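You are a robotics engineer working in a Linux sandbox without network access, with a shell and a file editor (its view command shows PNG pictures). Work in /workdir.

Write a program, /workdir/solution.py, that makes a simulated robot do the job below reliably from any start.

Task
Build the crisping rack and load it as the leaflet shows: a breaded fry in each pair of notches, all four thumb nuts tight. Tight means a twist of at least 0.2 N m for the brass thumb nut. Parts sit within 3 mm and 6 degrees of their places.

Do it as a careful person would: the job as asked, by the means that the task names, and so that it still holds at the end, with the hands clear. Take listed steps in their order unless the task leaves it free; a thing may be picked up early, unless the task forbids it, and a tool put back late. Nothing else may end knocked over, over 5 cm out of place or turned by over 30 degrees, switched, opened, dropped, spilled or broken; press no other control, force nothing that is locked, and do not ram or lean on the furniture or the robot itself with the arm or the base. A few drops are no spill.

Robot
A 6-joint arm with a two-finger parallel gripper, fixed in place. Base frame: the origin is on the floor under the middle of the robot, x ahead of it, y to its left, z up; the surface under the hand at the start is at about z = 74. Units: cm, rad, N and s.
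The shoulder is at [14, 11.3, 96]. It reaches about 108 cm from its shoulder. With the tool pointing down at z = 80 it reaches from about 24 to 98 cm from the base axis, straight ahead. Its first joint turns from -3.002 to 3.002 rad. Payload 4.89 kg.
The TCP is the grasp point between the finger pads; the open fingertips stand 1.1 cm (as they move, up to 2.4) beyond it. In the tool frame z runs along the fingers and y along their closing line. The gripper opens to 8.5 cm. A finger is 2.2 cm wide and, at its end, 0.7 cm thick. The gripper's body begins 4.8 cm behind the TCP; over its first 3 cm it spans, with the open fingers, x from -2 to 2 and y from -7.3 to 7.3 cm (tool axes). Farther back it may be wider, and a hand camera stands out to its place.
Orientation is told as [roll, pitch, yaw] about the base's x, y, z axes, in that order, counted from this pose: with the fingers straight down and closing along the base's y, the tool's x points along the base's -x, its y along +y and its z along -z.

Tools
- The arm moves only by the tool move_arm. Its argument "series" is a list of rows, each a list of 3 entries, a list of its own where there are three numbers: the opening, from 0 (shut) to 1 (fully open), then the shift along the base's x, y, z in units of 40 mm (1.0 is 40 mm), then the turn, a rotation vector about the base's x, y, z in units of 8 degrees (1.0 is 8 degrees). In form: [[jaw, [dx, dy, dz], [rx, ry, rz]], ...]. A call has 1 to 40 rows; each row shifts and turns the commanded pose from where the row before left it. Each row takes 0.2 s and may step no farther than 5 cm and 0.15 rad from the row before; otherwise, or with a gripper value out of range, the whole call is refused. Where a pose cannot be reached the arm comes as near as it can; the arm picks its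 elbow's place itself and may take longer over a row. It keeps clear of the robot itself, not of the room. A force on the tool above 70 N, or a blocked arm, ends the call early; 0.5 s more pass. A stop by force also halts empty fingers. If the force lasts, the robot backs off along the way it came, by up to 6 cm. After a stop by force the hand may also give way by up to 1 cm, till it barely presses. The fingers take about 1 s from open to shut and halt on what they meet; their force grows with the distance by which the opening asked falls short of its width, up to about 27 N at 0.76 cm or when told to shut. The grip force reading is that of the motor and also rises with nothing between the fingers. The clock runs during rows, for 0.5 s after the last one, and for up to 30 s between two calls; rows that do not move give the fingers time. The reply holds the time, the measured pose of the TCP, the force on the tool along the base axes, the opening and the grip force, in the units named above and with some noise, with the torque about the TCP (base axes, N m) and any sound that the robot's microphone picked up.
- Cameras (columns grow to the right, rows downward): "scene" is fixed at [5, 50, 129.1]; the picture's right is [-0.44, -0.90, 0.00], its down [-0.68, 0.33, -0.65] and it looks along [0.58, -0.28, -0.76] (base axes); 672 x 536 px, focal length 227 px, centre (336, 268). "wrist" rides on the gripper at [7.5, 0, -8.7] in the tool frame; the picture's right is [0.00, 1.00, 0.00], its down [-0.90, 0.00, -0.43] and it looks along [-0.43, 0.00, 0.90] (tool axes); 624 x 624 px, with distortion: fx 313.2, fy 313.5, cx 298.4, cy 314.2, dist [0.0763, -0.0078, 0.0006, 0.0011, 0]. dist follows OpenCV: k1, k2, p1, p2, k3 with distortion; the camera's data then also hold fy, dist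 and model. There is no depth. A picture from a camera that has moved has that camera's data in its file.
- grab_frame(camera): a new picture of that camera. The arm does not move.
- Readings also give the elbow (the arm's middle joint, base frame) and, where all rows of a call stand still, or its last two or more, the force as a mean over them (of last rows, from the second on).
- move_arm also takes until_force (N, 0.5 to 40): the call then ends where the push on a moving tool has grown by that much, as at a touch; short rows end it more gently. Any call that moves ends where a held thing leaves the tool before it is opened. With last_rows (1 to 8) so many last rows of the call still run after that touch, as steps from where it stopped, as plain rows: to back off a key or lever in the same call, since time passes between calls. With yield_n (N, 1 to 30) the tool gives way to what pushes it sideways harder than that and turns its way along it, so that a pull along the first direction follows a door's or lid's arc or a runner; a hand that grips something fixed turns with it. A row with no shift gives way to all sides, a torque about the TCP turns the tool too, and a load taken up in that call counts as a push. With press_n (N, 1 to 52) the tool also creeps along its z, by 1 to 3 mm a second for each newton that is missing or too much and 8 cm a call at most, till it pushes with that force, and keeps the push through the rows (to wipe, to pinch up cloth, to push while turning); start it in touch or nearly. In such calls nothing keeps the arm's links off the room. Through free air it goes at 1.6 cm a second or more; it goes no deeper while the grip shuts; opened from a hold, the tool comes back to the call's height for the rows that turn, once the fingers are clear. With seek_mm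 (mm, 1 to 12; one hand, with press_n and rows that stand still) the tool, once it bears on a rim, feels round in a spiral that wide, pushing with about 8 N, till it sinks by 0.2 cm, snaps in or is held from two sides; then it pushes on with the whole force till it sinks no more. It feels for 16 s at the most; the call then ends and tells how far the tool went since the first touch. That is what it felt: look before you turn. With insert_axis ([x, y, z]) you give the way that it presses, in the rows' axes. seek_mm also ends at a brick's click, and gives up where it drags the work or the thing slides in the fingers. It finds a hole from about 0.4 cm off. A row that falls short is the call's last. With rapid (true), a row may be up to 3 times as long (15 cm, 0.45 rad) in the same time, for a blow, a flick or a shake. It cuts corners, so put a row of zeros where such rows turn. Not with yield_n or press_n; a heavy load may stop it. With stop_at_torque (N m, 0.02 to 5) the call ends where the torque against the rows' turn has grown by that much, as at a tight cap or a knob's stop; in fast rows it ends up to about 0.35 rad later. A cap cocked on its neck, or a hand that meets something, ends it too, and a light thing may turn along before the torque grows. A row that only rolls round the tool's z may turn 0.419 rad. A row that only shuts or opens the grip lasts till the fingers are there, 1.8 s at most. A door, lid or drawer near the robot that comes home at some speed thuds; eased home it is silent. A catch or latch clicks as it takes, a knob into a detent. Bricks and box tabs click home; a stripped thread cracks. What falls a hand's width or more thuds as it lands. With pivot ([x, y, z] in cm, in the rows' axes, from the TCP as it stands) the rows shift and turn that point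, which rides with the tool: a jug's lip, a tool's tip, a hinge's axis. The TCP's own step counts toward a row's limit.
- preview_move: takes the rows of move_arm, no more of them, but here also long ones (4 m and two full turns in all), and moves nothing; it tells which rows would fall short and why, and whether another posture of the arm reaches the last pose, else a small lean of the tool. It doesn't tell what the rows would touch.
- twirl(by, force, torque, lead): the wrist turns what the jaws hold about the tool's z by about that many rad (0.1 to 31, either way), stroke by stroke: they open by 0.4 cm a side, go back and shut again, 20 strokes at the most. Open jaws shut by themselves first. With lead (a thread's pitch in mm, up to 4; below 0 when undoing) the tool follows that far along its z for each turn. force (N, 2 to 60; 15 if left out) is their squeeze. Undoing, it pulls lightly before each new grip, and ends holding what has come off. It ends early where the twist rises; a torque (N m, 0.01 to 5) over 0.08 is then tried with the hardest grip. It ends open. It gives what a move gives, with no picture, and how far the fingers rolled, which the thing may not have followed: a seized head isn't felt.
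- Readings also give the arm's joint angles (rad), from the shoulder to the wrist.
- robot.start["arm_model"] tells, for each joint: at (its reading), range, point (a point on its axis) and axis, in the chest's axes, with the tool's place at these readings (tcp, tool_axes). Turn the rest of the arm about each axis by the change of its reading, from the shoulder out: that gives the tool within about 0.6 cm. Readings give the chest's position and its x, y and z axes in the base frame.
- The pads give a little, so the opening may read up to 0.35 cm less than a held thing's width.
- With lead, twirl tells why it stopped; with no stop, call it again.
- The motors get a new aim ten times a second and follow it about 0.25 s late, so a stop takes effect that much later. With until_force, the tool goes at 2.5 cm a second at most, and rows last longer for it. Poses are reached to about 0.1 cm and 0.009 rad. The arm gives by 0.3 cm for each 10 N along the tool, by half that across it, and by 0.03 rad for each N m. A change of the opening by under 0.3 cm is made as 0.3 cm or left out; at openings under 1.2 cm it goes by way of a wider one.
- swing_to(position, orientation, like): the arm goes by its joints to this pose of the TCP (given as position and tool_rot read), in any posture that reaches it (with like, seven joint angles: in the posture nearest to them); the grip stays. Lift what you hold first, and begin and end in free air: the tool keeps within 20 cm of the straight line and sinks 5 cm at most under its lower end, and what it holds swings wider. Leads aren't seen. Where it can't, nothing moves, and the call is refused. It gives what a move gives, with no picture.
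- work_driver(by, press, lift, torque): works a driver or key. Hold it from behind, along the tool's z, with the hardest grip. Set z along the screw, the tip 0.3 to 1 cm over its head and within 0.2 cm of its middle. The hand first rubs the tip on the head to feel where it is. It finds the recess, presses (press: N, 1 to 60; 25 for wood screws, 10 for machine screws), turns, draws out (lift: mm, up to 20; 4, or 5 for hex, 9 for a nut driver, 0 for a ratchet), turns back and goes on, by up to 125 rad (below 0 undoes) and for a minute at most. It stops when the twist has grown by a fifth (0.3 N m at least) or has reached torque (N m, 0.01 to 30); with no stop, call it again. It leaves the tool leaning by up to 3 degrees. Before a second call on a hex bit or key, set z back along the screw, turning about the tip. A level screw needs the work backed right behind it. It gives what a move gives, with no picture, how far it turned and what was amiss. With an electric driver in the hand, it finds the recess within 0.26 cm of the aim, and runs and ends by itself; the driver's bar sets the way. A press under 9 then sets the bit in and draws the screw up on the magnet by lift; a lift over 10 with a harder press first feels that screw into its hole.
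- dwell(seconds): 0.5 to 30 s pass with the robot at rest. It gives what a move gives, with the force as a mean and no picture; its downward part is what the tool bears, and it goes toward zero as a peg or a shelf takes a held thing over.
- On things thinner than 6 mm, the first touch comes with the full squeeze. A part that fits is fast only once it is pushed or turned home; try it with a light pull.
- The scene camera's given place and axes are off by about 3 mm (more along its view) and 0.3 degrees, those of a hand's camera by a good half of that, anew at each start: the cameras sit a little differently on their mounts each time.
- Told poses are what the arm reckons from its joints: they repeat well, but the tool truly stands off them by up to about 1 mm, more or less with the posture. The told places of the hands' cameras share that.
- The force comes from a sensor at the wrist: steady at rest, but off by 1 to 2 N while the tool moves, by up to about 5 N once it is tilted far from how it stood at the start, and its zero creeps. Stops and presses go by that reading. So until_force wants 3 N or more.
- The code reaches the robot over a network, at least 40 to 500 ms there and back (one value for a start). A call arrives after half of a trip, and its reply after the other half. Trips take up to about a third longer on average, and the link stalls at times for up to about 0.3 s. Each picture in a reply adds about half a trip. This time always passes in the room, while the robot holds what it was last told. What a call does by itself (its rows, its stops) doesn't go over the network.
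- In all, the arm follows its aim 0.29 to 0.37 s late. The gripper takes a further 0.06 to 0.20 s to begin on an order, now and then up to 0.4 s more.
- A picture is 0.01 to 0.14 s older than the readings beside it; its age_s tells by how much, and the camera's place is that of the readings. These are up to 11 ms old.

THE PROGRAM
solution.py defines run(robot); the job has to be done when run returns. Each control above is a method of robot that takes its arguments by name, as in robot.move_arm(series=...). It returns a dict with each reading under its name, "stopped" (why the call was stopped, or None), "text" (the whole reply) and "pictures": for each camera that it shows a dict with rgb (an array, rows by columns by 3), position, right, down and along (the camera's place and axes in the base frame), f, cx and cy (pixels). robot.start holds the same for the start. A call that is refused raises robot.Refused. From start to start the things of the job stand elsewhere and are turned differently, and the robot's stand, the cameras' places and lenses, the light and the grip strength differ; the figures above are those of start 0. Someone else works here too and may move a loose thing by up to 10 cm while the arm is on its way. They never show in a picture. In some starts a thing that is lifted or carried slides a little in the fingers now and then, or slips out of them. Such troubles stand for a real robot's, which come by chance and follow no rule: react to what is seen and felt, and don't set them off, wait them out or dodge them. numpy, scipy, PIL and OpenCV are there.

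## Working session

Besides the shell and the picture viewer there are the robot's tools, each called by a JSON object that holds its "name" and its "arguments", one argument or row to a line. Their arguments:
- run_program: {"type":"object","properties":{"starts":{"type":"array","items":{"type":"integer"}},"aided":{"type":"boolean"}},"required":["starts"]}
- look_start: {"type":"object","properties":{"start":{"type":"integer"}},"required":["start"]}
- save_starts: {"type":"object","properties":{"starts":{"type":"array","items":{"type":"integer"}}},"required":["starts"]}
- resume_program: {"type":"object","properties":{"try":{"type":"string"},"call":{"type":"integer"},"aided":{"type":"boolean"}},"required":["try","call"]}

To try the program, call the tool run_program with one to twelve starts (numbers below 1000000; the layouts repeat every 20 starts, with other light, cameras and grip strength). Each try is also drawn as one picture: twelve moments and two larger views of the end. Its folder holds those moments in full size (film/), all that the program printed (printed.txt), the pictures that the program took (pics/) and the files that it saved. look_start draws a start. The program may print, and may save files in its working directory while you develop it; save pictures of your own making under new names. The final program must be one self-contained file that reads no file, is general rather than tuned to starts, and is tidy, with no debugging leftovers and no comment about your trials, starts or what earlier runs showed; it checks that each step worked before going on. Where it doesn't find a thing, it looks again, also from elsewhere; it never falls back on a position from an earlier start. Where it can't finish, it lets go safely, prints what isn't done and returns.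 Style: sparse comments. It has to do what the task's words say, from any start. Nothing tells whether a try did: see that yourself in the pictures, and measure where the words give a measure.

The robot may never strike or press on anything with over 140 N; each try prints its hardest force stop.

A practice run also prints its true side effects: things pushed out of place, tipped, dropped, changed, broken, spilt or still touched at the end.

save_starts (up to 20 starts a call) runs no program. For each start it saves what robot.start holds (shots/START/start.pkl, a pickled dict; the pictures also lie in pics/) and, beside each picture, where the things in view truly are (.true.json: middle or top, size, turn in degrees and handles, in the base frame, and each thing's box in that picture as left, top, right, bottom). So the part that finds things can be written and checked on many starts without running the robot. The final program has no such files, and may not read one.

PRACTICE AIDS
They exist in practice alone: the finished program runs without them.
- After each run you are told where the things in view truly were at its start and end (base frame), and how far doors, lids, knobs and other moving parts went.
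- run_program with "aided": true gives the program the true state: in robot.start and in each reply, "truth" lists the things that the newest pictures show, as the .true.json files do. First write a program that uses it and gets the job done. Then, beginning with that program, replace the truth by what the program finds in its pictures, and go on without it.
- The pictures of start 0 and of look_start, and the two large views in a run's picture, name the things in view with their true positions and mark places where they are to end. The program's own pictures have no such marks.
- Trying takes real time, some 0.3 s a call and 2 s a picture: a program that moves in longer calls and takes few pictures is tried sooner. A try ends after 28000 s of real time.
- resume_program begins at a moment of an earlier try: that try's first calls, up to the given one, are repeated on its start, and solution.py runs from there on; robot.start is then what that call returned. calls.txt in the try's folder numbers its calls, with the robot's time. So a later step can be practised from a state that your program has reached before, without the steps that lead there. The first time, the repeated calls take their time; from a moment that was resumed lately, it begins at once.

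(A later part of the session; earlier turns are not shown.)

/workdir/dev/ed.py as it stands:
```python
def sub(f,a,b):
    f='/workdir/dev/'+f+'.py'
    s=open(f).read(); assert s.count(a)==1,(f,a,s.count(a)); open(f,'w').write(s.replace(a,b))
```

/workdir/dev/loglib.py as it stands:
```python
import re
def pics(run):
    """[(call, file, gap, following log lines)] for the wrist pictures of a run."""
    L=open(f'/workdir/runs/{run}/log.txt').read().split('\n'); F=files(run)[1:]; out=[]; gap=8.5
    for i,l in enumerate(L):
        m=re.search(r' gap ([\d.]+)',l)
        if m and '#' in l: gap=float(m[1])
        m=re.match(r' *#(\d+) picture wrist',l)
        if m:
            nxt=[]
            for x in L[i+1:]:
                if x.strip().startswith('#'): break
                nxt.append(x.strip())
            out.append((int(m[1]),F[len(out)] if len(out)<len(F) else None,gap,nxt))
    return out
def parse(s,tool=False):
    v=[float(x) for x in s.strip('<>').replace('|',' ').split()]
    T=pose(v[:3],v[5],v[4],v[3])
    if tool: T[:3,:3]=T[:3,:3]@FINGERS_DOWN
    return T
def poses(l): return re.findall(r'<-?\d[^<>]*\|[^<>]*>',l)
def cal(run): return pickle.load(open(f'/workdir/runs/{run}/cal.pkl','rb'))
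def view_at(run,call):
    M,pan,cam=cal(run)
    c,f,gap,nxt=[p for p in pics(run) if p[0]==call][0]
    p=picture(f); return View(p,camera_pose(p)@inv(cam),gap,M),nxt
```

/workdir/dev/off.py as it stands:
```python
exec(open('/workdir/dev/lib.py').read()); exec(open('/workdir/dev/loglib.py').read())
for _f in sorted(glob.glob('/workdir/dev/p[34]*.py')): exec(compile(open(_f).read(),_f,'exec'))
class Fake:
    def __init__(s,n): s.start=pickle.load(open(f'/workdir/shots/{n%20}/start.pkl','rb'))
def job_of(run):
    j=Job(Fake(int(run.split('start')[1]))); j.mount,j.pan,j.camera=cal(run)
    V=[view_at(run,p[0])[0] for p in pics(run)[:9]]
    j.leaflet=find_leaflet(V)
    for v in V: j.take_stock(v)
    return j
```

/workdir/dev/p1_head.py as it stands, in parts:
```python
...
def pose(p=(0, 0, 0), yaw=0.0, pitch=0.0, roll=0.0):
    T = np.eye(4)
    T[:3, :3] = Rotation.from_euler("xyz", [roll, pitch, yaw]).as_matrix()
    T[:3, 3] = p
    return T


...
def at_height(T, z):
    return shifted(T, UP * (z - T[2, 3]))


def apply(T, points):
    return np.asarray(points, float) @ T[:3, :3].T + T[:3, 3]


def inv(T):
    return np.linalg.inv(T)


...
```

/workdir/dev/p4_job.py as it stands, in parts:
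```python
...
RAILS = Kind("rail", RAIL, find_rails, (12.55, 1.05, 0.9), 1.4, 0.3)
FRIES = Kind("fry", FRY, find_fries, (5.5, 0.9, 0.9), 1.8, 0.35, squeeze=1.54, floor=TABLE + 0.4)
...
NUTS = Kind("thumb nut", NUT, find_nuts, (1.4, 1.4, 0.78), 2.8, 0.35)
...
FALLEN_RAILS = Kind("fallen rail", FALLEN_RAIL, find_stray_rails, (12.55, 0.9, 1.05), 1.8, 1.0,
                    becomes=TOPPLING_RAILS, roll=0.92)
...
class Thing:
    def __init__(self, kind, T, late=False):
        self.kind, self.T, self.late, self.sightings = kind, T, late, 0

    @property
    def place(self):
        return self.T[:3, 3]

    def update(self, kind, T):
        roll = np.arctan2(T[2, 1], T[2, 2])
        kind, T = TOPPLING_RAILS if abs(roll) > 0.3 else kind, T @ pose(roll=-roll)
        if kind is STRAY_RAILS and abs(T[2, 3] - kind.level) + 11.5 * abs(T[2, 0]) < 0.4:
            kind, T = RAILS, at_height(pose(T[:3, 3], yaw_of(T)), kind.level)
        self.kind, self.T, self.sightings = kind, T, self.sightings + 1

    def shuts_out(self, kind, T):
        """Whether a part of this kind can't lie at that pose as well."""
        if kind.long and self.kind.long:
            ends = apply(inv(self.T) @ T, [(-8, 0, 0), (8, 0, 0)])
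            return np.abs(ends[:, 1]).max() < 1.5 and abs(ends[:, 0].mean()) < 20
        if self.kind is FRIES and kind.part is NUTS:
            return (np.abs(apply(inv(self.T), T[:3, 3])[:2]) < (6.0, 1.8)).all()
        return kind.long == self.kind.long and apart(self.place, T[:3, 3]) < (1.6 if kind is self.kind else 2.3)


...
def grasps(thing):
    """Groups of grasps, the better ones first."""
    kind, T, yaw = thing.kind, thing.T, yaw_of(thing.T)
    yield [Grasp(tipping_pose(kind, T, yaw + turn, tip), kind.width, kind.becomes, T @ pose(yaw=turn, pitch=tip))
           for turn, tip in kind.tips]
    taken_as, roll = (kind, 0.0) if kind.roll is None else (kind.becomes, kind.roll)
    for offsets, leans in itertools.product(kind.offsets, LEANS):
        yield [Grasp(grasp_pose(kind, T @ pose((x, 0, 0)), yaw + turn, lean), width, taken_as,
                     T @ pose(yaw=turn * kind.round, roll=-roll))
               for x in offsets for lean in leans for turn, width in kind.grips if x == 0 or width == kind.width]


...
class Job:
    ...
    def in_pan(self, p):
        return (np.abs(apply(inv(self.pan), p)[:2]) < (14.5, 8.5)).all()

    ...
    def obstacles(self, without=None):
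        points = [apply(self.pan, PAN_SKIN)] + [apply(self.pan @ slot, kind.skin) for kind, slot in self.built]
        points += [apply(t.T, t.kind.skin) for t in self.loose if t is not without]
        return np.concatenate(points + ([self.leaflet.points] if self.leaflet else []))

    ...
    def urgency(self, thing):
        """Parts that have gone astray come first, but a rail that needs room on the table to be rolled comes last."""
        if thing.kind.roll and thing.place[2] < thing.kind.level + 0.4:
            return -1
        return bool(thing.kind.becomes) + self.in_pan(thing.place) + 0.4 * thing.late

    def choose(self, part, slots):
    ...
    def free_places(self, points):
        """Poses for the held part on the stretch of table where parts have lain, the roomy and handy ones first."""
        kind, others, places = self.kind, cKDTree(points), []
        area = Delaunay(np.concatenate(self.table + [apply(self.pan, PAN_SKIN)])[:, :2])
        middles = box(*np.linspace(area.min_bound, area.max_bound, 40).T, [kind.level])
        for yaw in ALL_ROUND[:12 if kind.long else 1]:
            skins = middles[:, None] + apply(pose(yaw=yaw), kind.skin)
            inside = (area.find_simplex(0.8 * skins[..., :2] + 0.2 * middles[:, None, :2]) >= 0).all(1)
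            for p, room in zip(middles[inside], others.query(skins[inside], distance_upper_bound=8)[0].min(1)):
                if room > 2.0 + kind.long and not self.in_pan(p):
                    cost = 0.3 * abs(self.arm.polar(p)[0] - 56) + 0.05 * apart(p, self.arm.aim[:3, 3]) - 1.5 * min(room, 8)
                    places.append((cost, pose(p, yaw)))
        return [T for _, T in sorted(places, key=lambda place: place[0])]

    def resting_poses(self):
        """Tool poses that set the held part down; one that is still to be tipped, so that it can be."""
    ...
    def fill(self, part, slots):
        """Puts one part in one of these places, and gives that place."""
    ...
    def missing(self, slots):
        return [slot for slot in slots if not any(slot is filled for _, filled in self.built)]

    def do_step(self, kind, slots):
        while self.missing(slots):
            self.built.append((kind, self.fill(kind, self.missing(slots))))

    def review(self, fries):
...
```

View /workdir/dev/a.jpg

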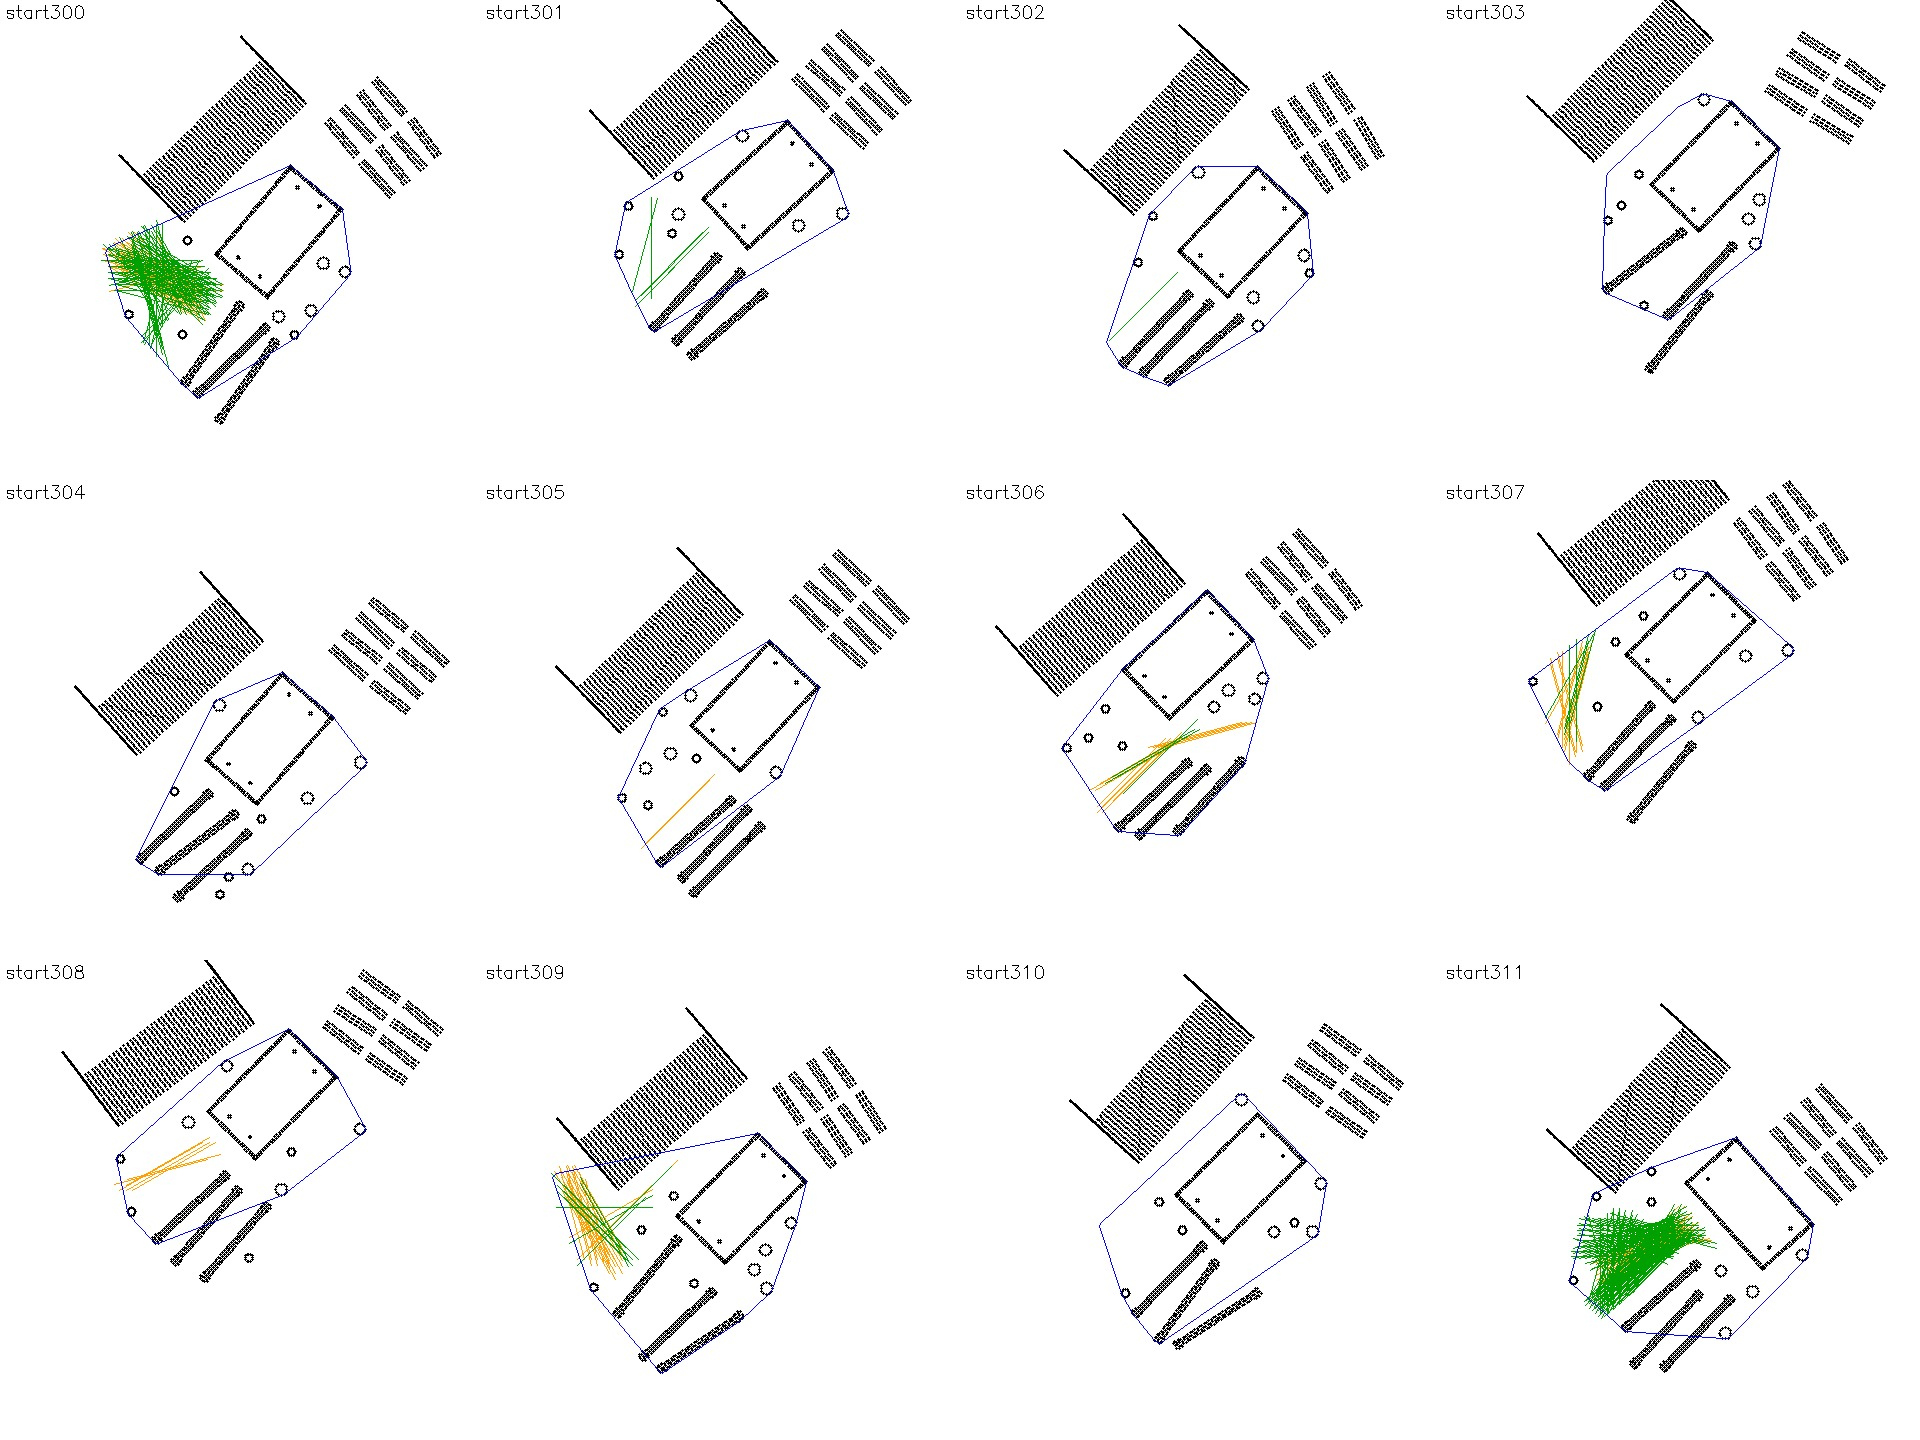

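```bash
cd /workdir; python3 - <<'E'
exec(open('/workdir/dev/ed.py').read())
sub('p4_job','''    @property
    def place(self):
        return self.T[:3, 3]
''','''    @property
    def place(self):
        return self.T[:3, 3]

    @property
    def roll(self):
        """How far a rail is to be rolled. One that doesn't lie flat on the table is only moved there."""
        return (self.kind.roll or 0.0) * (self.place[2] < self.kind.level + 0.35)
''')
sub('p4_job','''    taken_as, roll = (kind, 0.0) if kind.roll is None else (kind.becomes, kind.roll)
''','''    taken_as = kind if kind.roll is None else kind.becomes
''')
sub('p4_job','T @ pose(yaw=turn * kind.round, roll=-roll))','T @ pose(yaw=turn * kind.round, roll=-thing.roll))')
sub('p4_job','''        if thing.kind.roll and thing.place[2] < thing.kind.level + 0.4:
            return -1
        return bool(thing.kind.becomes) + self.in_pan(thing.place) + 0.4 * thing.late
''','''        return -1 if thing.roll else bool(thing.kind.becomes) + self.in_pan(thing.place) + 0.4 * thing.late
''')
sub('p4_job','if room > 2.0 + kind.long and not self.in_pan(p):','if room > 1.2 and not self.in_pan(p):')
sub('p4_job','''            self.built.append((kind, self.fill(kind, self.missing(slots))))
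''','''            slot = self.fill(kind, self.missing(slots))
            self.built.append((kind, slot))
''')
E
cat > dev/t51.py <<'E'
exec(open('/workdir/dev/off.py').read())
for run in sys.argv[1:]:
    j=job_of(run); allr=[t for t in j.loose if t.kind is RAILS]; keep=list(j.loose); tab=list(j.table); res=[]; t0=time.time()
    for r in allr:
        j.loose=[t for t in keep if t is not r]; j.table=tab+[apply(r.T,RAILS.skin)]
        th=Thing(FALLEN_RAILS,j.pan@pose((-3,2,2.1),0.1))
        g=list(grasps(th))[1][0]
        j.kind,j.taken_at,j.held=g.kind,g.tool,inv(g.tool)@g.frame; j.arm.aim=g.tool
        P=next(j.resting_poses()); res.append('--' if P is g.tool else '%.1f'%cKDTree(j.obstacles()).query(apply(P@j.held,RAILS.skin))[0].min())
    # last rail: only the nuts are left
    j.loose=[t for t in keep if t.kind in (NUTS,FRIES)]; j.table=[apply(t.T,t.kind.skin) for t in keep if t.kind is not FRIES]
    for gi in (0,1):
        th=Thing(FALLEN_RAILS,at_height(allr[0].T,75.05)); g=list(grasps(th))[1][gi]
        j.kind,j.taken_at,j.held=g.kind,g.tool,inv(g.tool)@g.frame; j.arm.aim=g.tool
        P=next(j.resting_poses()); res.append('roll --' if P is g.tool else 'roll %.1f'%cKDTree(j.obstacles()).query(apply(P@j.held,RAILS.skin))[0].min())
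    print(run,res,'%.1f s'%((time.time()-t0)/6))
E
python3 dev/t51.py 034_start30{0,1,2,3,4,5,6,7,8,9} 034_start31{0,1} $(ls runs | grep "^025" | awk -F start '$2%20>11')
```

```text
034_start300 ['8.1', '4.0', '3.9', '4.2', 'roll 9.4', 'roll 9.4'] 1.1 s
034_start301 ['3.9', '5.0', '3.3', '4.3', 'roll 11.0', 'roll 11.0'] 1.4 s
034_start302 ['3.5', '3.0', '3.0', '3.4', 'roll 9.0', 'roll 9.0'] 1.7 s
034_start303 ['2.3', '4.7', '3.3', '2.8', 'roll 9.9', 'roll 8.5'] 2.0 s
034_start304 ['4.7', '4.3', '2.9', '2.6', 'roll 9.7', 'roll 9.7'] 1.2 s
034_start305 ['4.0', '2.7', '2.4', '2.8', 'roll 8.7', 'roll 8.7'] 1.2 s
034_start306 ['1.8', '4.3', '3.8', '2.0', 'roll 8.5', 'roll 8.5'] 2.1 s
034_start307 ['6.4', '3.0', '1.8', '6.0', 'roll 9.3', 'roll 9.3'] 0.9 s
034_start308 ['2.3', '2.3', '4.4', '4.1', 'roll 9.8', 'roll 9.8'] 0.9 s
034_start309 ['2.3', '5.7', '2.3', '4.6', 'roll 9.7', 'roll 9.7'] 2.3 s
034_start310 ['2.7', '3.5', '4.6', '1.3', 'roll 10.5', 'roll 10.5'] 0.9 s
034_start311 ['4.7', '4.9', '6.7', '4.3', 'roll 9.3', 'roll 9.3'] 1.0 s
025_start213 ['6.0', '1.5', '1.5', '3.6', 'roll 9.5', 'roll 9.5'] 1.0 s
025_start214 ['5.5', '7.4', '4.1', '2.5', 'roll 9.4', 'roll 9.4'] 1.0 s
025_start215 ['4.6', '3.3', '4.2', '2.9', 'roll 10.3', 'roll 10.3'] 0.8 s
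025_start216 ['4.9', '3.5', '5.5', '5.7', 'roll 8.7', 'roll 8.7'] 1.7 s
025_start217 ['4.2', '1.8', '3.0', '4.9', 'roll 8.8', 'roll 8.8'] 0.8 s
```

```bash
cd /workdir; ls dev; wc dev/p*.py; cat dev/mk.sh; cat dev/p4_job.py
```

```text
a.jpg
a.png
b.png
bak1
bak2
bak3
base.py
c.png
cal0.pkl
cam.py
collect.py
digest.py
ed.py
exp10.py
exp2.py
exp3.py
exp4.py
exp5.py
exp6.py
exp7.py
exp8.py
exp9.py
gt26.pkl
lib.py
loglib.py
m_scene_0.jpg
m_scene_12.jpg
m_scene_18.jpg
m_scene_6.jpg
m_wrist_0.jpg
m_wrist_12.jpg
m_wrist_18.jpg
m_wrist_6.jpg
mk.sh
mo.py
mont.py
off.py
p1_head.py
p2a_view.py
p2b_parts.py
p2c_find.py
p3_arm.py
p4_job.py
p9_dev.py
quick.py
rail.py
rec.sh
rec2.py
rec3.py
show.py
t1.py
t10.py
t11.py
t12.py
t13.py
t14.py
t15.py
t16.py
t17.py
t2.py
t20.py
t21.py
t22.py
t23.py
t24.py
t25.py
t26.py
t27.py
t28.py
t29.py
t3.py
t30.py
t31.py
t32.py
t33.py
t34.py
t35.py
t36.py
t37.py
t38.py
t39.py
t4.py
t40.py
t41.py
t42.py
t43.py
t44.py
t45.py
t46.py
t47.py
t48.py
t5.py
t50.py
t51.py
t6.py
t7.py
t8.py
t9.py
working.py
   84   257  1831 dev/p1_head.py
  228  1377 10658 dev/p2a_view.py
  134   904  6695 dev/p2b_parts.py
  221  1472 11231 dev/p2c_find.py
  139   751  6317 dev/p3_arm.py
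  728  4745 39139 dev/p4_job.py
   85   583  4632 dev/p9_dev.py
 1619 10089 80503 total
cd /workdir; cat dev/p1_head.py dev/p2a_view.py dev/p2b_parts.py dev/p2c_find.py dev/p3_arm.py dev/p4*.py > solution.py
[ "$1" = final ] || cat dev/p9_dev.py >> solution.py
python3 -m pyflakes solution.py 2>/dev/null; python3 -c "import ast;ast.parse(open('solution.py').read())"; wc -l solution.py


class Kind:
    """A sort of part as it lies: its half sizes, its width at the grip, and the fingertips' height over its foot.

    One that has fallen over becomes another kind when it is tipped. Each of its tips is a turn of the hand from
    its x axis and the pitch, in the frame so turned, of the side that is to come up. A rail is rolled about its
    length instead, till it topples by itself. Doubt is a handicap for outlines that fit other kinds too.
    One with a length may also be taken by its ends.
    """

    def __init__(self, name, outlines, finder, half, width, toe, squeeze=0.0, floor=TABLE,
                 becomes=None, tips=(), roll=None, doubt=0.0, length=None):
        self.name, self.outlines, self.finder, self.half = name, outlines, finder, np.array(half)
        self.width, self.toe, self.squeeze, self.level = width, toe, squeeze, floor + half[2]
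        self.becomes, self.tips, self.roll, self.doubt = becomes, tips, roll, doubt
        self.grips = [(turn, width) for turn in (ALL_ROUND if half[0] == half[1] else (0, np.pi))]
        self.grips += [(turn, length) for turn in (QUARTER, -QUARTER) if length]
        self.part = becomes.part if becomes else self
        self.round, self.long = half[0] == half[1], half[0] > 10
        if self.round:
            self.skin = np.concatenate([ring(half[0], z, n=12) for z in np.linspace(-half[2], half[2], 5)])
        else:
            self.skin = box(np.linspace(-half[0], half[0], int(3 * half[0])), (-width / 2, 0, width / 2), (-half[2], half[2]))
        if self.long:
            self.skin = np.r_[self.skin, box((-12, -11, 11, 12), (-half[1], half[1]), (-half[2], half[2]))]
        self.offsets = [(0,)] + [(-s * half[0], s * half[0]) for s in (0.35, 0.7) if half[0] >= 2 and not squeeze]


QUARTER = np.pi / 2
ALL_ROUND = np.arange(24) * np.pi / 12
RAILS = Kind("rail", RAIL, find_rails, (12.55, 1.05, 0.9), 1.4, 0.3)
FRIES = Kind("fry", FRY, find_fries, (5.5, 0.9, 0.9), 1.8, 0.35, squeeze=1.54, floor=TABLE + 0.4)
SPACERS = Kind("spacer", SPACER, find_spacers, (0.95, 0.95, 2.0), 1.9, 1.4)
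NUTS = Kind("thumb nut", NUT, find_nuts, (1.4, 1.4, 0.78), 2.8, 0.35)
FALLEN_SPACERS = Kind("fallen spacer", FALLEN_SPACER, find_fallen_spacers, (2.0, 0.95, 0.95), 1.9, 0.2,
                      becomes=SPACERS, tips=list(itertools.product((0, np.pi), (QUARTER, -QUARTER))), length=4.0)
NUTS_ON_EDGE = Kind("nut on edge", tipped_nut_outlines(QUARTER), find_tipped_nuts, (0.78, 1.4, 1.4), 2.8, 0.2,
                    becomes=NUTS, tips=[(0, QUARTER), (np.pi, -QUARTER)], length=1.56)
LEANING_NUTS = Kind("leaning nut", tipped_nut_outlines(0.73), find_tipped_nuts, (1.5, 1.4, 1.09), 2.8, 0.2,
                    becomes=NUTS, tips=[(0, 0.73), (np.pi, -0.73)])
UPTURNED_NUTS = Kind("upturned nut", UPTURNED_NUT, find_nuts, (1.4, 1.4, 0.78), 2.8, 0.15,
                     becomes=NUTS_ON_EDGE, tips=[(turn, QUARTER) for turn in ALL_ROUND])
TOPPLING_RAILS = Kind("toppling rail", None, None, (12.55, 1.4, 1.35), 2.2, 0.6, becomes=RAILS, roll=0.0)
STRAY_RAILS = Kind("stray rail", RAIL, find_stray_rails, (12.55, 1.05, 0.9), 1.4, 0.5, becomes=RAILS, roll=0.0, doubt=0.05)
FALLEN_RAILS = Kind("fallen rail", FALLEN_RAIL, find_stray_rails, (12.55, 0.9, 1.05), 1.8, 1.0,
                    becomes=TOPPLING_RAILS, roll=0.92)
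UPTURNED_RAILS = Kind("upturned rail", UPTURNED_RAIL, find_stray_rails, (12.55, 1.05, 0.9), 1.4, 0.9,
                      becomes=TOPPLING_RAILS, roll=0.98, doubt=0.25)
KINDS = [RAILS, FRIES, SPACERS, NUTS, FALLEN_SPACERS, NUTS_ON_EDGE, LEANING_NUTS, UPTURNED_NUTS,
         STRAY_RAILS, FALLEN_RAILS, UPTURNED_RAILS]
LEANS = [(0,), (0.15, -0.15), (0.3, -0.3), (0.45, -0.45), (0.6, -0.6), (-0.75,), (-0.9,)]

# The leaflet's steps, each with its places in the pan's frame.
LOWER_RAILS, UPPER_RAILS = ([pose((0, v, z)) for v in (-3.6, 3.6)] for z in (3.1, 8.9))
LOWER_FRIES, UPPER_FRIES = ([pose((u, 0, z), QUARTER) for u in NOTCHES] for z in (3.9, 9.7))
STEPS = [("lower rails", RAILS, LOWER_RAILS),
         ("lower fries", FRIES, LOWER_FRIES),
         ("spacers", SPACERS, [pose((u, v, 6.0)) for u, v in POSTS]),
         ("upper rails", RAILS, UPPER_RAILS),
         ("thumb nuts", NUTS, [pose((u, v, 10.58)) for u, v in POSTS]),
         ("upper fries", FRIES, UPPER_FRIES)]
CRUISE = TABLE + POST_TOP + 1.2
PAN_SKIN = np.concatenate([box(np.linspace(-14.5, 14.5, 40), (-8.5, -8.0, 8.0, 8.5), (0.9, 1.85)),
                           box((-14.5, -14.0, 14.0, 14.5), np.linspace(-8.5, 8.5, 24), (0.9, 1.85))]
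                          + [ring(0.3, z, post, 4) for post in POSTS for z in np.linspace(0.5, POST_TOP, 16)])
UPPER_HAND = [((-4, 4), (-4, 4), (-20, -7.3)), ((-2, 2), (-7.3, 7.3), (-11, -7.8)), ((0, 10), (-3, 3), (-13, -7.3))]
UPPER_CORNERS = np.concatenate([box(*ranges) for ranges in UPPER_HAND])


class Thing:
    def __init__(self, kind, T, late=False):
        self.kind, self.T, self.late, self.sightings = kind, T, late, 0

    @property
    def place(self):
        return self.T[:3, 3]

    @property
    def roll(self):
        """How far a rail is to be rolled. One that doesn't lie flat on the table is only moved there."""
        return (self.kind.roll or 0.0) * (self.place[2] < self.kind.level + 0.35)

    def update(self, kind, T):
        roll = np.arctan2(T[2, 1], T[2, 2])
        kind, T = TOPPLING_RAILS if abs(roll) > 0.3 else kind, T @ pose(roll=-roll)
        if kind is STRAY_RAILS and abs(T[2, 3] - kind.level) + 11.5 * abs(T[2, 0]) < 0.4:
            kind, T = RAILS, at_height(pose(T[:3, 3], yaw_of(T)), kind.level)
        self.kind, self.T, self.sightings = kind, T, self.sightings + 1

    def shuts_out(self, kind, T):
        """Whether a part of this kind can't lie at that pose as well."""
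        if kind.long and self.kind.long:
            ends = apply(inv(self.T) @ T, [(-8, 0, 0), (8, 0, 0)])
            return np.abs(ends[:, 1]).max() < 1.5 and abs(ends[:, 0].mean()) < 20
        if self.kind is FRIES and kind.part is NUTS:
            return (np.abs(apply(inv(self.T), T[:3, 3])[:2]) < (6.0, 1.8)).all()
        return kind.long == self.kind.long and apart(self.place, T[:3, 3]) < (1.6 if kind is self.kind else 2.3)


# A grasp: the tool's pose, the part's width there, the kind and pose that it is taken as, and the fingers' opening.
Grasp = collections.namedtuple("Grasp", "tool width kind frame gap cost", defaults=(None, None))


def box_distance(points, boxes):
    low, high = np.array(boxes, float).transpose(2, 0, 1)
    outside = np.maximum(low - points[:, None], points[:, None] - high)
    distance = np.linalg.norm(outside.clip(0), axis=2) + outside.max(2).clip(None, 0)
    return distance.min(initial=20.0)


def grasp_pose(kind, T, yaw, lean):
    z = T[2, 3] - kind.half[2] + kind.toe + tip_reach(0) * np.cos(lean) + 1.1 * abs(np.sin(lean))
    return tool_pose(at_height(T, z)[:3, 3] - 1.4 * np.sin(lean) * heading(yaw), yaw, lean)


def tipping_pose(kind, T, yaw, tip):
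    """A leaning grasp from which the pads clear the table both before and after the part is tipped.

    The hand leans less towards its camera than away from it.
    """
    angle = abs(tip)
    lean = angle * (0.605 if tip > 0 else 0.395)
    up = kind.toe - kind.half[2] + 1.1 * np.sin(lean)
    ahead = (up * np.cos(angle) + kind.becomes.half[2] - kind.toe - 1.1 * np.sin(angle - lean)) / np.sin(angle)
    P = tool_pose(T[:3, 3] + up * UP - np.sign(tip) * ahead * heading(yaw), yaw, -np.sign(tip) * lean)
    return shifted(P, -tip_reach(0) * P[:3, 2])


def grasps(thing):
    """Groups of grasps, the better ones first."""
    kind, T, yaw = thing.kind, thing.T, yaw_of(thing.T)
    yield [Grasp(tipping_pose(kind, T, yaw + turn, tip), kind.width, kind.becomes, T @ pose(yaw=turn, pitch=tip))
           for turn, tip in kind.tips]
    taken_as = kind if kind.roll is None else kind.becomes
    for offsets, leans in itertools.product(kind.offsets, LEANS):
        yield [Grasp(grasp_pose(kind, T @ pose((x, 0, 0)), yaw + turn, lean), width, taken_as,
                     T @ pose(yaw=turn * kind.round, roll=-thing.roll))
               for x in offsets for lean in leans for turn, width in kind.grips if x == 0 or width == kind.width]


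def lean_of(T):
    return np.arcsin(T[:3, 2] @ heading(yaw_of(T)))


def best_fit(view, outlines, guess, offsets, spread, reach):
    """The best of the fits from several starts about the guess, with a liking for those near it."""
    def merit(found):
        change = inv(guess) @ found[0] - np.eye(4)
        return found[1] - 0.08 * (np.linalg.norm(change[:3, 3]) + 2 * np.linalg.norm(change[:3, :3]))
    return max((fit([view], outlines, guess @ offset, spread, reach) for offset in offsets), key=merit)


class Job:
    def __init__(self, robot):
        self.robot = robot
        self.arm = Arm(robot)
        self.camera = inv(self.arm.measured) @ camera_pose(robot.start["pictures"]["wrist"])
        self.mount = np.eye(4)
        self.pan = self.leaflet = None
        self.loose, self.built, self.table, self.failed, self.lookalikes = [], [], [], [], []
        self.kind = self.held = self.taken_at = None
        self.handled = collections.defaultdict(list)

    # Seeing

    def look(self):
        picture = self.robot.grab_frame(camera="wrist")["pictures"]["wrist"]
        return View(picture, camera_pose(picture) @ inv(self.camera), self.arm.gap, self.mount)

    def look_out(self, *poses):
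        """A view from one of these poses, drawn back as far as the reach and the leaflet need."""
        self.rise()
        if not self.kind:
            self.arm.opening = FULL_GAP
        T = min(map(self.within_reach, poses), key=lambda P: abs(self.arm.roll(P)) - 2 * min(self.room(P), 2.0))
        while self.room(T) < 1.0:
            T = shifted(T, self.leaflet.front + UP)
        self.travel(self.raised(T))
        return self.look()

    def look_from(self, azimuth, radius, z, turn=0.0):
        spot = at_height(pose(self.arm.hub + max(radius, 41.0) * heading(azimuth)), z)[:3, 3]
        return self.look_out(tool_pose(spot, azimuth + turn))

    def look_down_on(self, T, height, yaws, beyond=5.5):
        """A view with the hand so far beyond this place, and the camera nearly over it."""
        return self.look_out(*[tool_pose(T[:3, 3] + height * UP + beyond * heading(yaw), yaw) for yaw in yaws])

    def spot_pan(self):
        """Finds the pan, and gives the view of it from above."""
        guess = find_pan(View(self.robot.grab_frame(camera="scene")["pictures"]["scene"]))
        spots = [self.arm.polar(T[:3, 3]) for T in (guess, self.pan, self.arm.aim) if T is not None]
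        spots += [(55.0, spots[0][1] + turn) for turn in (0.45, -0.45, 0.9, -0.9)]
        for radius, azimuth in spots:
            view = self.look_from(azimuth, radius + 6 * bool(self.built), TABLE + 34)
            found = find_pan(view)
            if found is not None:
                if self.pan is not None and abs(wrap(yaw_of(found) - yaw_of(self.pan))) > np.pi / 2:
                    found = found @ pose(yaw=np.pi)
                self.pan = found
                return view
        raise Trouble("the pan isn't to be seen")

    def survey(self):
        for _ in range(3):
            views = [self.spot_pan()]
            r, a = self.arm.polar(self.pan[:3, 3])
            views += [self.look_from(a, r, TABLE + z, turn) for z, turn in ((29, 1.57), (30, 2.6), (29, -1.9), (19, 0))]
            views += [self.look_from(a + side, r + out, TABLE + 34)
                      for side, out in ((-0.4, 10), (-0.4, -10), (0.42, -12), (0.42, 10))]
            self.mount, self.pan, agreed = calibrate(views, self.pan)
            if agreed > 0.8:
                break
        else:
            raise Trouble("the views of the pan don't agree")
        self.leaflet = find_leaflet(views)
        for view in views:
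            self.take_stock(view)

    def solids(self):
        feet = [apply(self.pan @ pose((*post, 1.1)), barrel(1.2, 2.2)) for post in POSTS]
        return feet + [apply(self.pan @ slot, kind.skin) for kind, slot in self.built]

    def in_pan(self, p):
        return (np.abs(apply(inv(self.pan), p)[:2]) < (14.5, 8.5)).all()

    def take_stock(self, view, part=None):
        """Notes the loose parts in this view, and fallen ones of this sort; gives those that it saw."""
        clear, seen = view.past(self.solids()), []
        built = [Thing(kind, self.pan @ slot) for kind, slot in self.built if kind.long]
        finds = [(support - kind.doubt - 0.05 * (kind is not kind.part), kind, T)
                 for kind in KINDS if kind.part in (kind, part)
                 for T, support in kind.finder(view if kind.long and kind.becomes else clear, kind)]
        for _, kind, T in sorted(finds, key=lambda f: -f[0]):
            p = T[:3, 3]
            if self.leaflet and self.leaflet.hides(view.eye, p) or self.in_pan(p) and kind.part is not part:
                continue
            if kind.becomes and (all(apart(p, q) > 25 for q in self.handled[part]) or any(apart(p, q) < 2.5 for q in self.lookalikes)):
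                continue
            rivals = seen + [t for t in built if abs(t.place[2] - p[2]) < 1.5]
            rivals += [t for t in self.loose if t.kind is FRIES and kind.tips]
            if any(t.shuts_out(kind, T) for t in rivals):
                continue
            thing = next((t for t in self.loose if t.kind.part is kind.part and apart(t.place, p) < 1.6), None)
            if thing is None:
                thing = Thing(kind, T, late=kind.part is part)
                self.loose.append(thing)
            on_floor = self.in_pan(p) and kind.roll is None
< truncated lines 361-551 >
...anted.kind.part is part and thing.kind is not FRIES:
                between = box_distance(apply(inv(wanted.T) @ thing.T, thing.kind.skin), [np.outer(wanted.kind.half, (-1, 1))])
                if between < 2.0 and self.grasp_for(thing, None):
                    return thing
        return None

    def let_go(self, opening):
        self.arm.grip(opening)
        self.kind = None

    def examine(self, thing):
        """Finds from two sides how a part lies that seems to have fallen over; tells whether it is such a part."""
        azimuth = self.arm.polar(thing.place)[1]
        views = [self.look_down_on(thing.T, 13 + 2 * thing.kind.long, azimuth + np.array(turns), 1.5)
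                 for turns in ((0, np.pi), (1.6, -1.6))]
        kinds, foot = [kind for kind in KINDS if kind.part is thing.kind.part], thing.place - UP * thing.kind.half[2]
        if thing.kind.long:
            spread, starts = SLOPING + [0, 0, 0, 0.3, 0, 0], [(kind, thing.T) for kind in kinds[1:]]
            starts += [(kind, T) for kind in kinds[1:] for view in views
                       for T, _ in kind.finder(view, kind) if thing.shuts_out(kind, T)]
            starts = [(kind, T @ pose(yaw=yaw, roll=roll)) for kind, T in starts for yaw in (0, np.pi) for roll in (0, -0.7, 0.7)]
        else:
            spread, views = FLAT * [1, 1, 0, 0, 0, 3], [view.past(self.solids()) for view in views]
            starts = [(kind, pose(foot + UP * kind.half[2], yaw))
                      for kind in kinds for yaw in ALL_ROUND[::24 if kind.round else 2]]
        T, support, seen, kind = max(((*fit(views, kind.outlines, T, spread, 0.6), kind) for kind, T in starts),
                                     key=lambda f: f[1] - f[3].doubt - 0.05 * abs(f[0][2, 1]))
        if support > 0.68 and seen > 0.4:
            thing.update(kind, T)
            return True
        self.lookalikes.append(thing.place)
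        return False

    def close_in(self, thing, slot):
        """Hovers over the part and measures it from there; gives the grasp, or None if it has gone."""
        grasp = self.grasp_for(thing, slot)
        for _ in range(4):
            if thing.kind.becomes:
                return self.grasp_for(thing, slot) if self.examine(thing) else None
            if grasp is None:
                break
            T = grasp.tool
            self.travel(self.within_reach(self.raised(tool_pose(T[:3, 3], yaw_of(T), max(-0.3, lean_of(T))))), grasp.gap)
            before, view = thing.place, self.look()
            if thing not in self.take_stock(view, thing.kind.part):
                T, support, seen = fit([view], thing.kind.outlines, thing.T, FLAT, 0.5)
                if support < 0.62 or seen < 0.4:
                    break
                thing.T = T
            grasp = self.grasp_for(thing, slot)
            if apart(before, thing.place) < 0.7 and not thing.kind.becomes:
                return grasp
        return None

    def take_hold(self, kind, grasp):
        """Lowers the fingers and shuts them, a little further each time that a soft part gives way."""
        short = self.lower(grasp.tool, 4.0)
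        if short > 0.25:
            # Where a finger meets something low, a hard part is taken higher up.
            if kind.squeeze or short > kind.half[2] - kind.toe + 0.1:
                return False
            self.arm.move(shifted(self.arm.aim, 0.3 * UP))
        for more in (0.0, 0.12, 0.24) if kind.squeeze else (0.0,):
            width, force = self.arm.grip(kind.squeeze - more), self.arm.reply["grip_force"]
            fits = (-1.2 if kind is TOPPLING_RAILS else -0.45) < width - grasp.width < 0.25
            if fits and 1.5 < force and (force < 15 or not kind.squeeze) and not self.arm.dropped:
                return True
            self.arm.grip(grasp.gap)
        return False

    def pick(self, thing, slot):
        self.handled[thing.kind.part].append(thing.place)
        grasp = self.close_in(thing, slot)
        self.loose.remove(thing)
        if grasp is None:
            return False
        kind, T, gap = thing.kind, grasp.tool, grasp.gap
        if np.abs(T[:3, :3] - self.arm.aim[:3, :3]).max() > 0.1 or kind.becomes:
            self.travel(self.within_reach(self.raised(T)), gap)
        over = shifted(T, UP * (2 * kind.half[2] - kind.toe + 1.0))
        way = [shifted(over, 2 * UP)] * (apart(over[:3, 3], self.arm.aim[:3, 3]) > 2)
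        if not self.arm.move(*way, over, step=2.0, opening=gap) or not self.take_hold(kind, grasp):
            self.failed.append(T)
            return False
        self.kind, self.taken_at, self.held = grasp.kind, T, inv(T) @ grasp.frame
        self.held[:3, 3] = apply(inv(self.arm.measured), thing.place) * (1, 0, 1)
        return True

    def free_places(self, points):
        """Poses for the held part on the stretch of table where parts have lain, the roomy and handy ones first."""
        kind, others, places = self.kind, cKDTree(points), []
        area = Delaunay(np.concatenate(self.table + [apply(self.pan, PAN_SKIN)])[:, :2])
        middles = box(*np.linspace(area.min_bound, area.max_bound, 40).T, [kind.level])
        for yaw in ALL_ROUND[:12 if kind.long else 1]:
            skins = middles[:, None] + apply(pose(yaw=yaw), kind.skin)
            inside = (area.find_simplex(0.8 * skins[..., :2] + 0.2 * middles[:, None, :2]) >= 0).all(1)
            for p, room in zip(middles[inside], others.query(skins[inside], distance_upper_bound=8)[0].min(1)):
                if room > 1.2 and not self.in_pan(p):
                    cost = 0.3 * abs(self.arm.polar(p)[0] - 56) + 0.05 * apart(p, self.arm.aim[:3, 3]) - 1.5 * min(room, 8)
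                    places.append((cost, pose(p, yaw)))
        return [T for _, T in sorted(places, key=lambda place: place[0])]

    def resting_poses(self):
        """Tool poses that set the held part down; one that is still to be tipped, so that it can be."""
        kind, points, tried = self.kind, self.obstacles(), []
        for spot in self.free_places(points) if kind is not FRIES else ():
            if len(tried) < 3 and all(apart(spot[:3, 3], p) > 3 for p in tried):
                for _, turn in self.turns_for(kind, self.held, spot, points, 12):
                    grasp = kind.tips and self.grasp_for(Thing(kind, spot @ pose(yaw=turn)), None)
                    if not kind.tips or grasp and grasp.kind is not kind:
                        tried.append(spot[:3, 3])
                        yield spot @ pose(yaw=turn) @ inv(self.held)
                        break
        yield self.taken_at

    def put_down(self):
        for goal in self.resting_poses():
            self.travel(self.within_reach(self.raised(goal)))
            if not self.arm.dropped and self.arm.move(shifted(goal, 5 * UP), step=2.0):
                if self.lower(shifted(goal, -0.3 * UP), 3.5) < 0.9:
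                    break
            if self.arm.dropped:
                break
        if self.kind is TOPPLING_RAILS:
            # The lower finger slides out level from under the rail, and the upper one draws it over.
            self.let_go(self.arm.gap + 0.5)
            self.arm.move(shifted(self.arm.aim, 0.2 * UP - 2.5 * unit(self.arm.aim[:3, 2] * (1, 1, 0))), step=0.4)
        else:
            self.let_go(self.arm.gap + 0.8)
        self.arm.move(self.arm.aim @ pose((0, 0, -4)), step=1.0)

    def line_up(self, slot, turn):
        """Hovers over the place and measures the pan and the held part there; gives the tool's pose at the seat."""
        for _ in range(4):
            seat = self.pan @ slot @ pose(yaw=turn) @ inv(self.held)
            # From a little way back, a held fry hides the one below it.
            hover = self.raised(shifted(seat, -3.5 * heading(yaw_of(seat))) if self.kind is FRIES else seat)
            self.travel(hover)
            if self.arm.dropped:
                return None
            view = self.look()
            if not self.see_held(view):
                return None
            if not self.follow_pan(view):
                self.spot_pan()
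                continue
            before, seat = seat, self.pan @ slot @ pose(yaw=turn) @ inv(self.held)
            if np.abs(seat - before)[:3, :3].max() < 0.1 and apart(seat[:3, 3], before[:3, 3]) < 1.2:
                return seat
        return None

    def lay(self, seat):
        return self.arm.move(at_height(seat, self.arm.aim[2, 3] - 0.5)) and self.lower(shifted(seat, 0.08 * UP), 3.5) < 0.4

    def thread_on(self, slot, seat, seek):
        """Lowers a rail, spacer or nut over the tips of the posts, till it bears on its seat or on the thread."""
        rest = 0.6 * (self.kind is NUTS)
        drop = POST_TOP + self.kind.half[2] - slot[2, 3] - rest + 0.5
        goal = shifted(seat, UP * (rest - 0.5))
        if not self.arm.move(shifted(goal, UP * (drop + 0.5)), step=1.0, rest=1):
            return False
        short = self.lower(goal, 8.0)
        if seek and short > max(drop - 0.6, 0.9) and not self.arm.dropped:
            self.arm.move(rest=4, press_n=6.0, seek_mm=3.0)
            self.arm.forget()
            if self.arm.measured[2, 3] < goal[2, 3] + drop - 0.4:
                short = self.lower(at_height(self.arm.aim, goal[2, 3]), 8.0)
        if 0.9 < short < drop - 0.45 and not self.arm.dropped:
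            short = self.lower(at_height(self.arm.aim, goal[2, 3]), 14.0)
        return short < 0.9 and (self.arm.reply["stopped"] is not None or self.arm.reply["ft_force"][2] > 3)

    def tighten(self, slot):
        """Runs the nut down and tightens it. A nut that binds at once is taken off again."""
        nut = self.arm.aim @ self.held
        square = grasp_pose(NUTS, at_height(self.pan @ slot, nut[2, 3] + 0.1), yaw_of(self.arm.aim), 0.0)
        if np.linalg.norm((square - self.arm.aim)[:3, 3]) > 0.3 or abs(lean_of(self.arm.aim)) > 0.04:
            self.arm.grip(NUTS.width + 1.0)
            self.arm.move(shifted(square, 0.5 * UP), square, step=0.5)
        turned = 0.0
        for _ in range(7):
            rolled, stopped = self.arm.twirl(by=25.0, torque=0.3, lead=1.0)
            turned += rolled
            if self.arm.gap < NUTS.width - 0.5:
                return False
            if stopped:
                if turned > 20:
                    return True
                self.arm.twirl(by=-turned - 8.0, torque=0.5, lead=-1.0)
                return False
        raise Trouble("a thumb nut doesn't come tight")

    def place(self, slot):
        kind = self.kind
        turns = self.turns_for(kind, self.held, self.pan @ slot, self.obstacles(), 4)
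        for attempt in range(4 if turns else 0):
            seat = self.line_up(slot, turns[0][1])
            if seat is None or self.clearance(seat, kind.width + 1.0, self.obstacles()) < 0:
                break
            done = self.lay(seat) if kind is FRIES else self.thread_on(slot, seat, attempt > 0)
            if self.arm.dropped:
                break
            if done and (kind is not NUTS or self.tighten(slot)):
                self.let_go(kind.width + 1.0)
                return True
        return False

    def check(self, kind, slot, view=None):
        """Tells whether the part sits in its place. One that sits badly is noted as loose again."""
        goal, found = self.pan @ slot, None
        for height, turn in ((11, 0), (15, np.pi / 2)) if view is None else ((0, 0), (11, 0), (15, np.pi / 2)):
            if height:
                view = self.look_down_on(goal, height, yaw_of(goal) + turn + np.array([0, np.pi]))
            good, T = self.seated(view, kind, slot)
            if good:
                return True
            found = T if found is None else found
        if kind is NUTS:
            raise Trouble("a thumb nut that felt tight isn't seen in its place")
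        if found is not None:
            self.loose.append(Thing(kind, found))
        return False

    def fill(self, part, slots):
        """Puts one part in one of these places, and gives that place."""
        knocked = False
        for _ in range(16):
            if knocked and not any(self.in_pan(t.place) for t in self.loose):
                knocked = False
                self.review(LOWER_FRIES)
            thing, slot = self.choose(part, slots)
            if thing is None:
                if self.search(part):
                    continue
                thing, self.failed = self.in_the_way(part), []
                if thing is None:
                    raise Trouble(f"no {part.name} is to be seen where the hand can take it")
            if self.pick(thing, slot) and slot is not None and thing.kind is part and self.place(slot):
                self.rise()
                if self.check(part, slot, None if part is FRIES else self.look()):
                    return slot
            elif self.kind and not self.arm.dropped and self.arm.gap > 0.9:
                self.put_down()
            lost, self.kind = self.kind is not None, None
            self.handled[thing.kind.part].append(self.arm.aim[:3, 3])
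            knocked |= lost and not self.missing(LOWER_FRIES) and len(self.missing(UPPER_RAILS)) == 2
            self.search(thing.kind.part, everywhere=lost)
        raise Trouble(f"a {part.name} would not go into its place")

    def missing(self, slots):
        return [slot for slot in slots if not any(slot is filled for _, filled in self.built)]

    def do_step(self, kind, slots):
        while self.missing(slots):
            slot = self.fill(kind, self.missing(slots))
            self.built.append((kind, slot))

    def review(self, fries):
        """Checks this layer of fries and the nuts once more, and lays a fry anew that is out of place."""
        for _ in range(3):
            view = self.look_down_on(self.pan, 25, yaw_of(self.pan) + np.array([-0.5, 0.5]) * np.pi)
            self.built = [(kind, slot) for kind, slot in self.built
                          if kind is SPACERS or slot[2, 3] < fries[0][2, 3] or self.check(kind, slot, view)]
            if not self.missing(fries):
                return
            self.do_step(FRIES, fries)

    def build(self):
        self.survey()
        for _, kind, slots in STEPS:
            self.do_step(kind, slots)
        self.review(UPPER_FRIES)

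    def withdraw(self):
        if self.kind:
            self.put_down()
        radius, azimuth = self.arm.polar(self.arm.aim[:3, 3])
        spot = at_height(pose(self.arm.hub + np.clip(radius, 45, 60) * heading(azimuth)), TABLE + 32)[:3, 3]
        self.travel(tool_pose(spot, azimuth), FULL_GAP)


def run(robot):
    job = Job(robot)
    for stage in (job.build, job.withdraw):
        try:
            stage()
        except (Trouble, robot.Refused) as trouble:
            print("Stopped:", trouble)
    undone = [f"{len(job.missing(slots))} of the {name}" for name, _, slots in STEPS if job.missing(slots)]
    print("Not done: " + ", ".join(undone) if undone else "The rack is built, tightened and loaded.")
```

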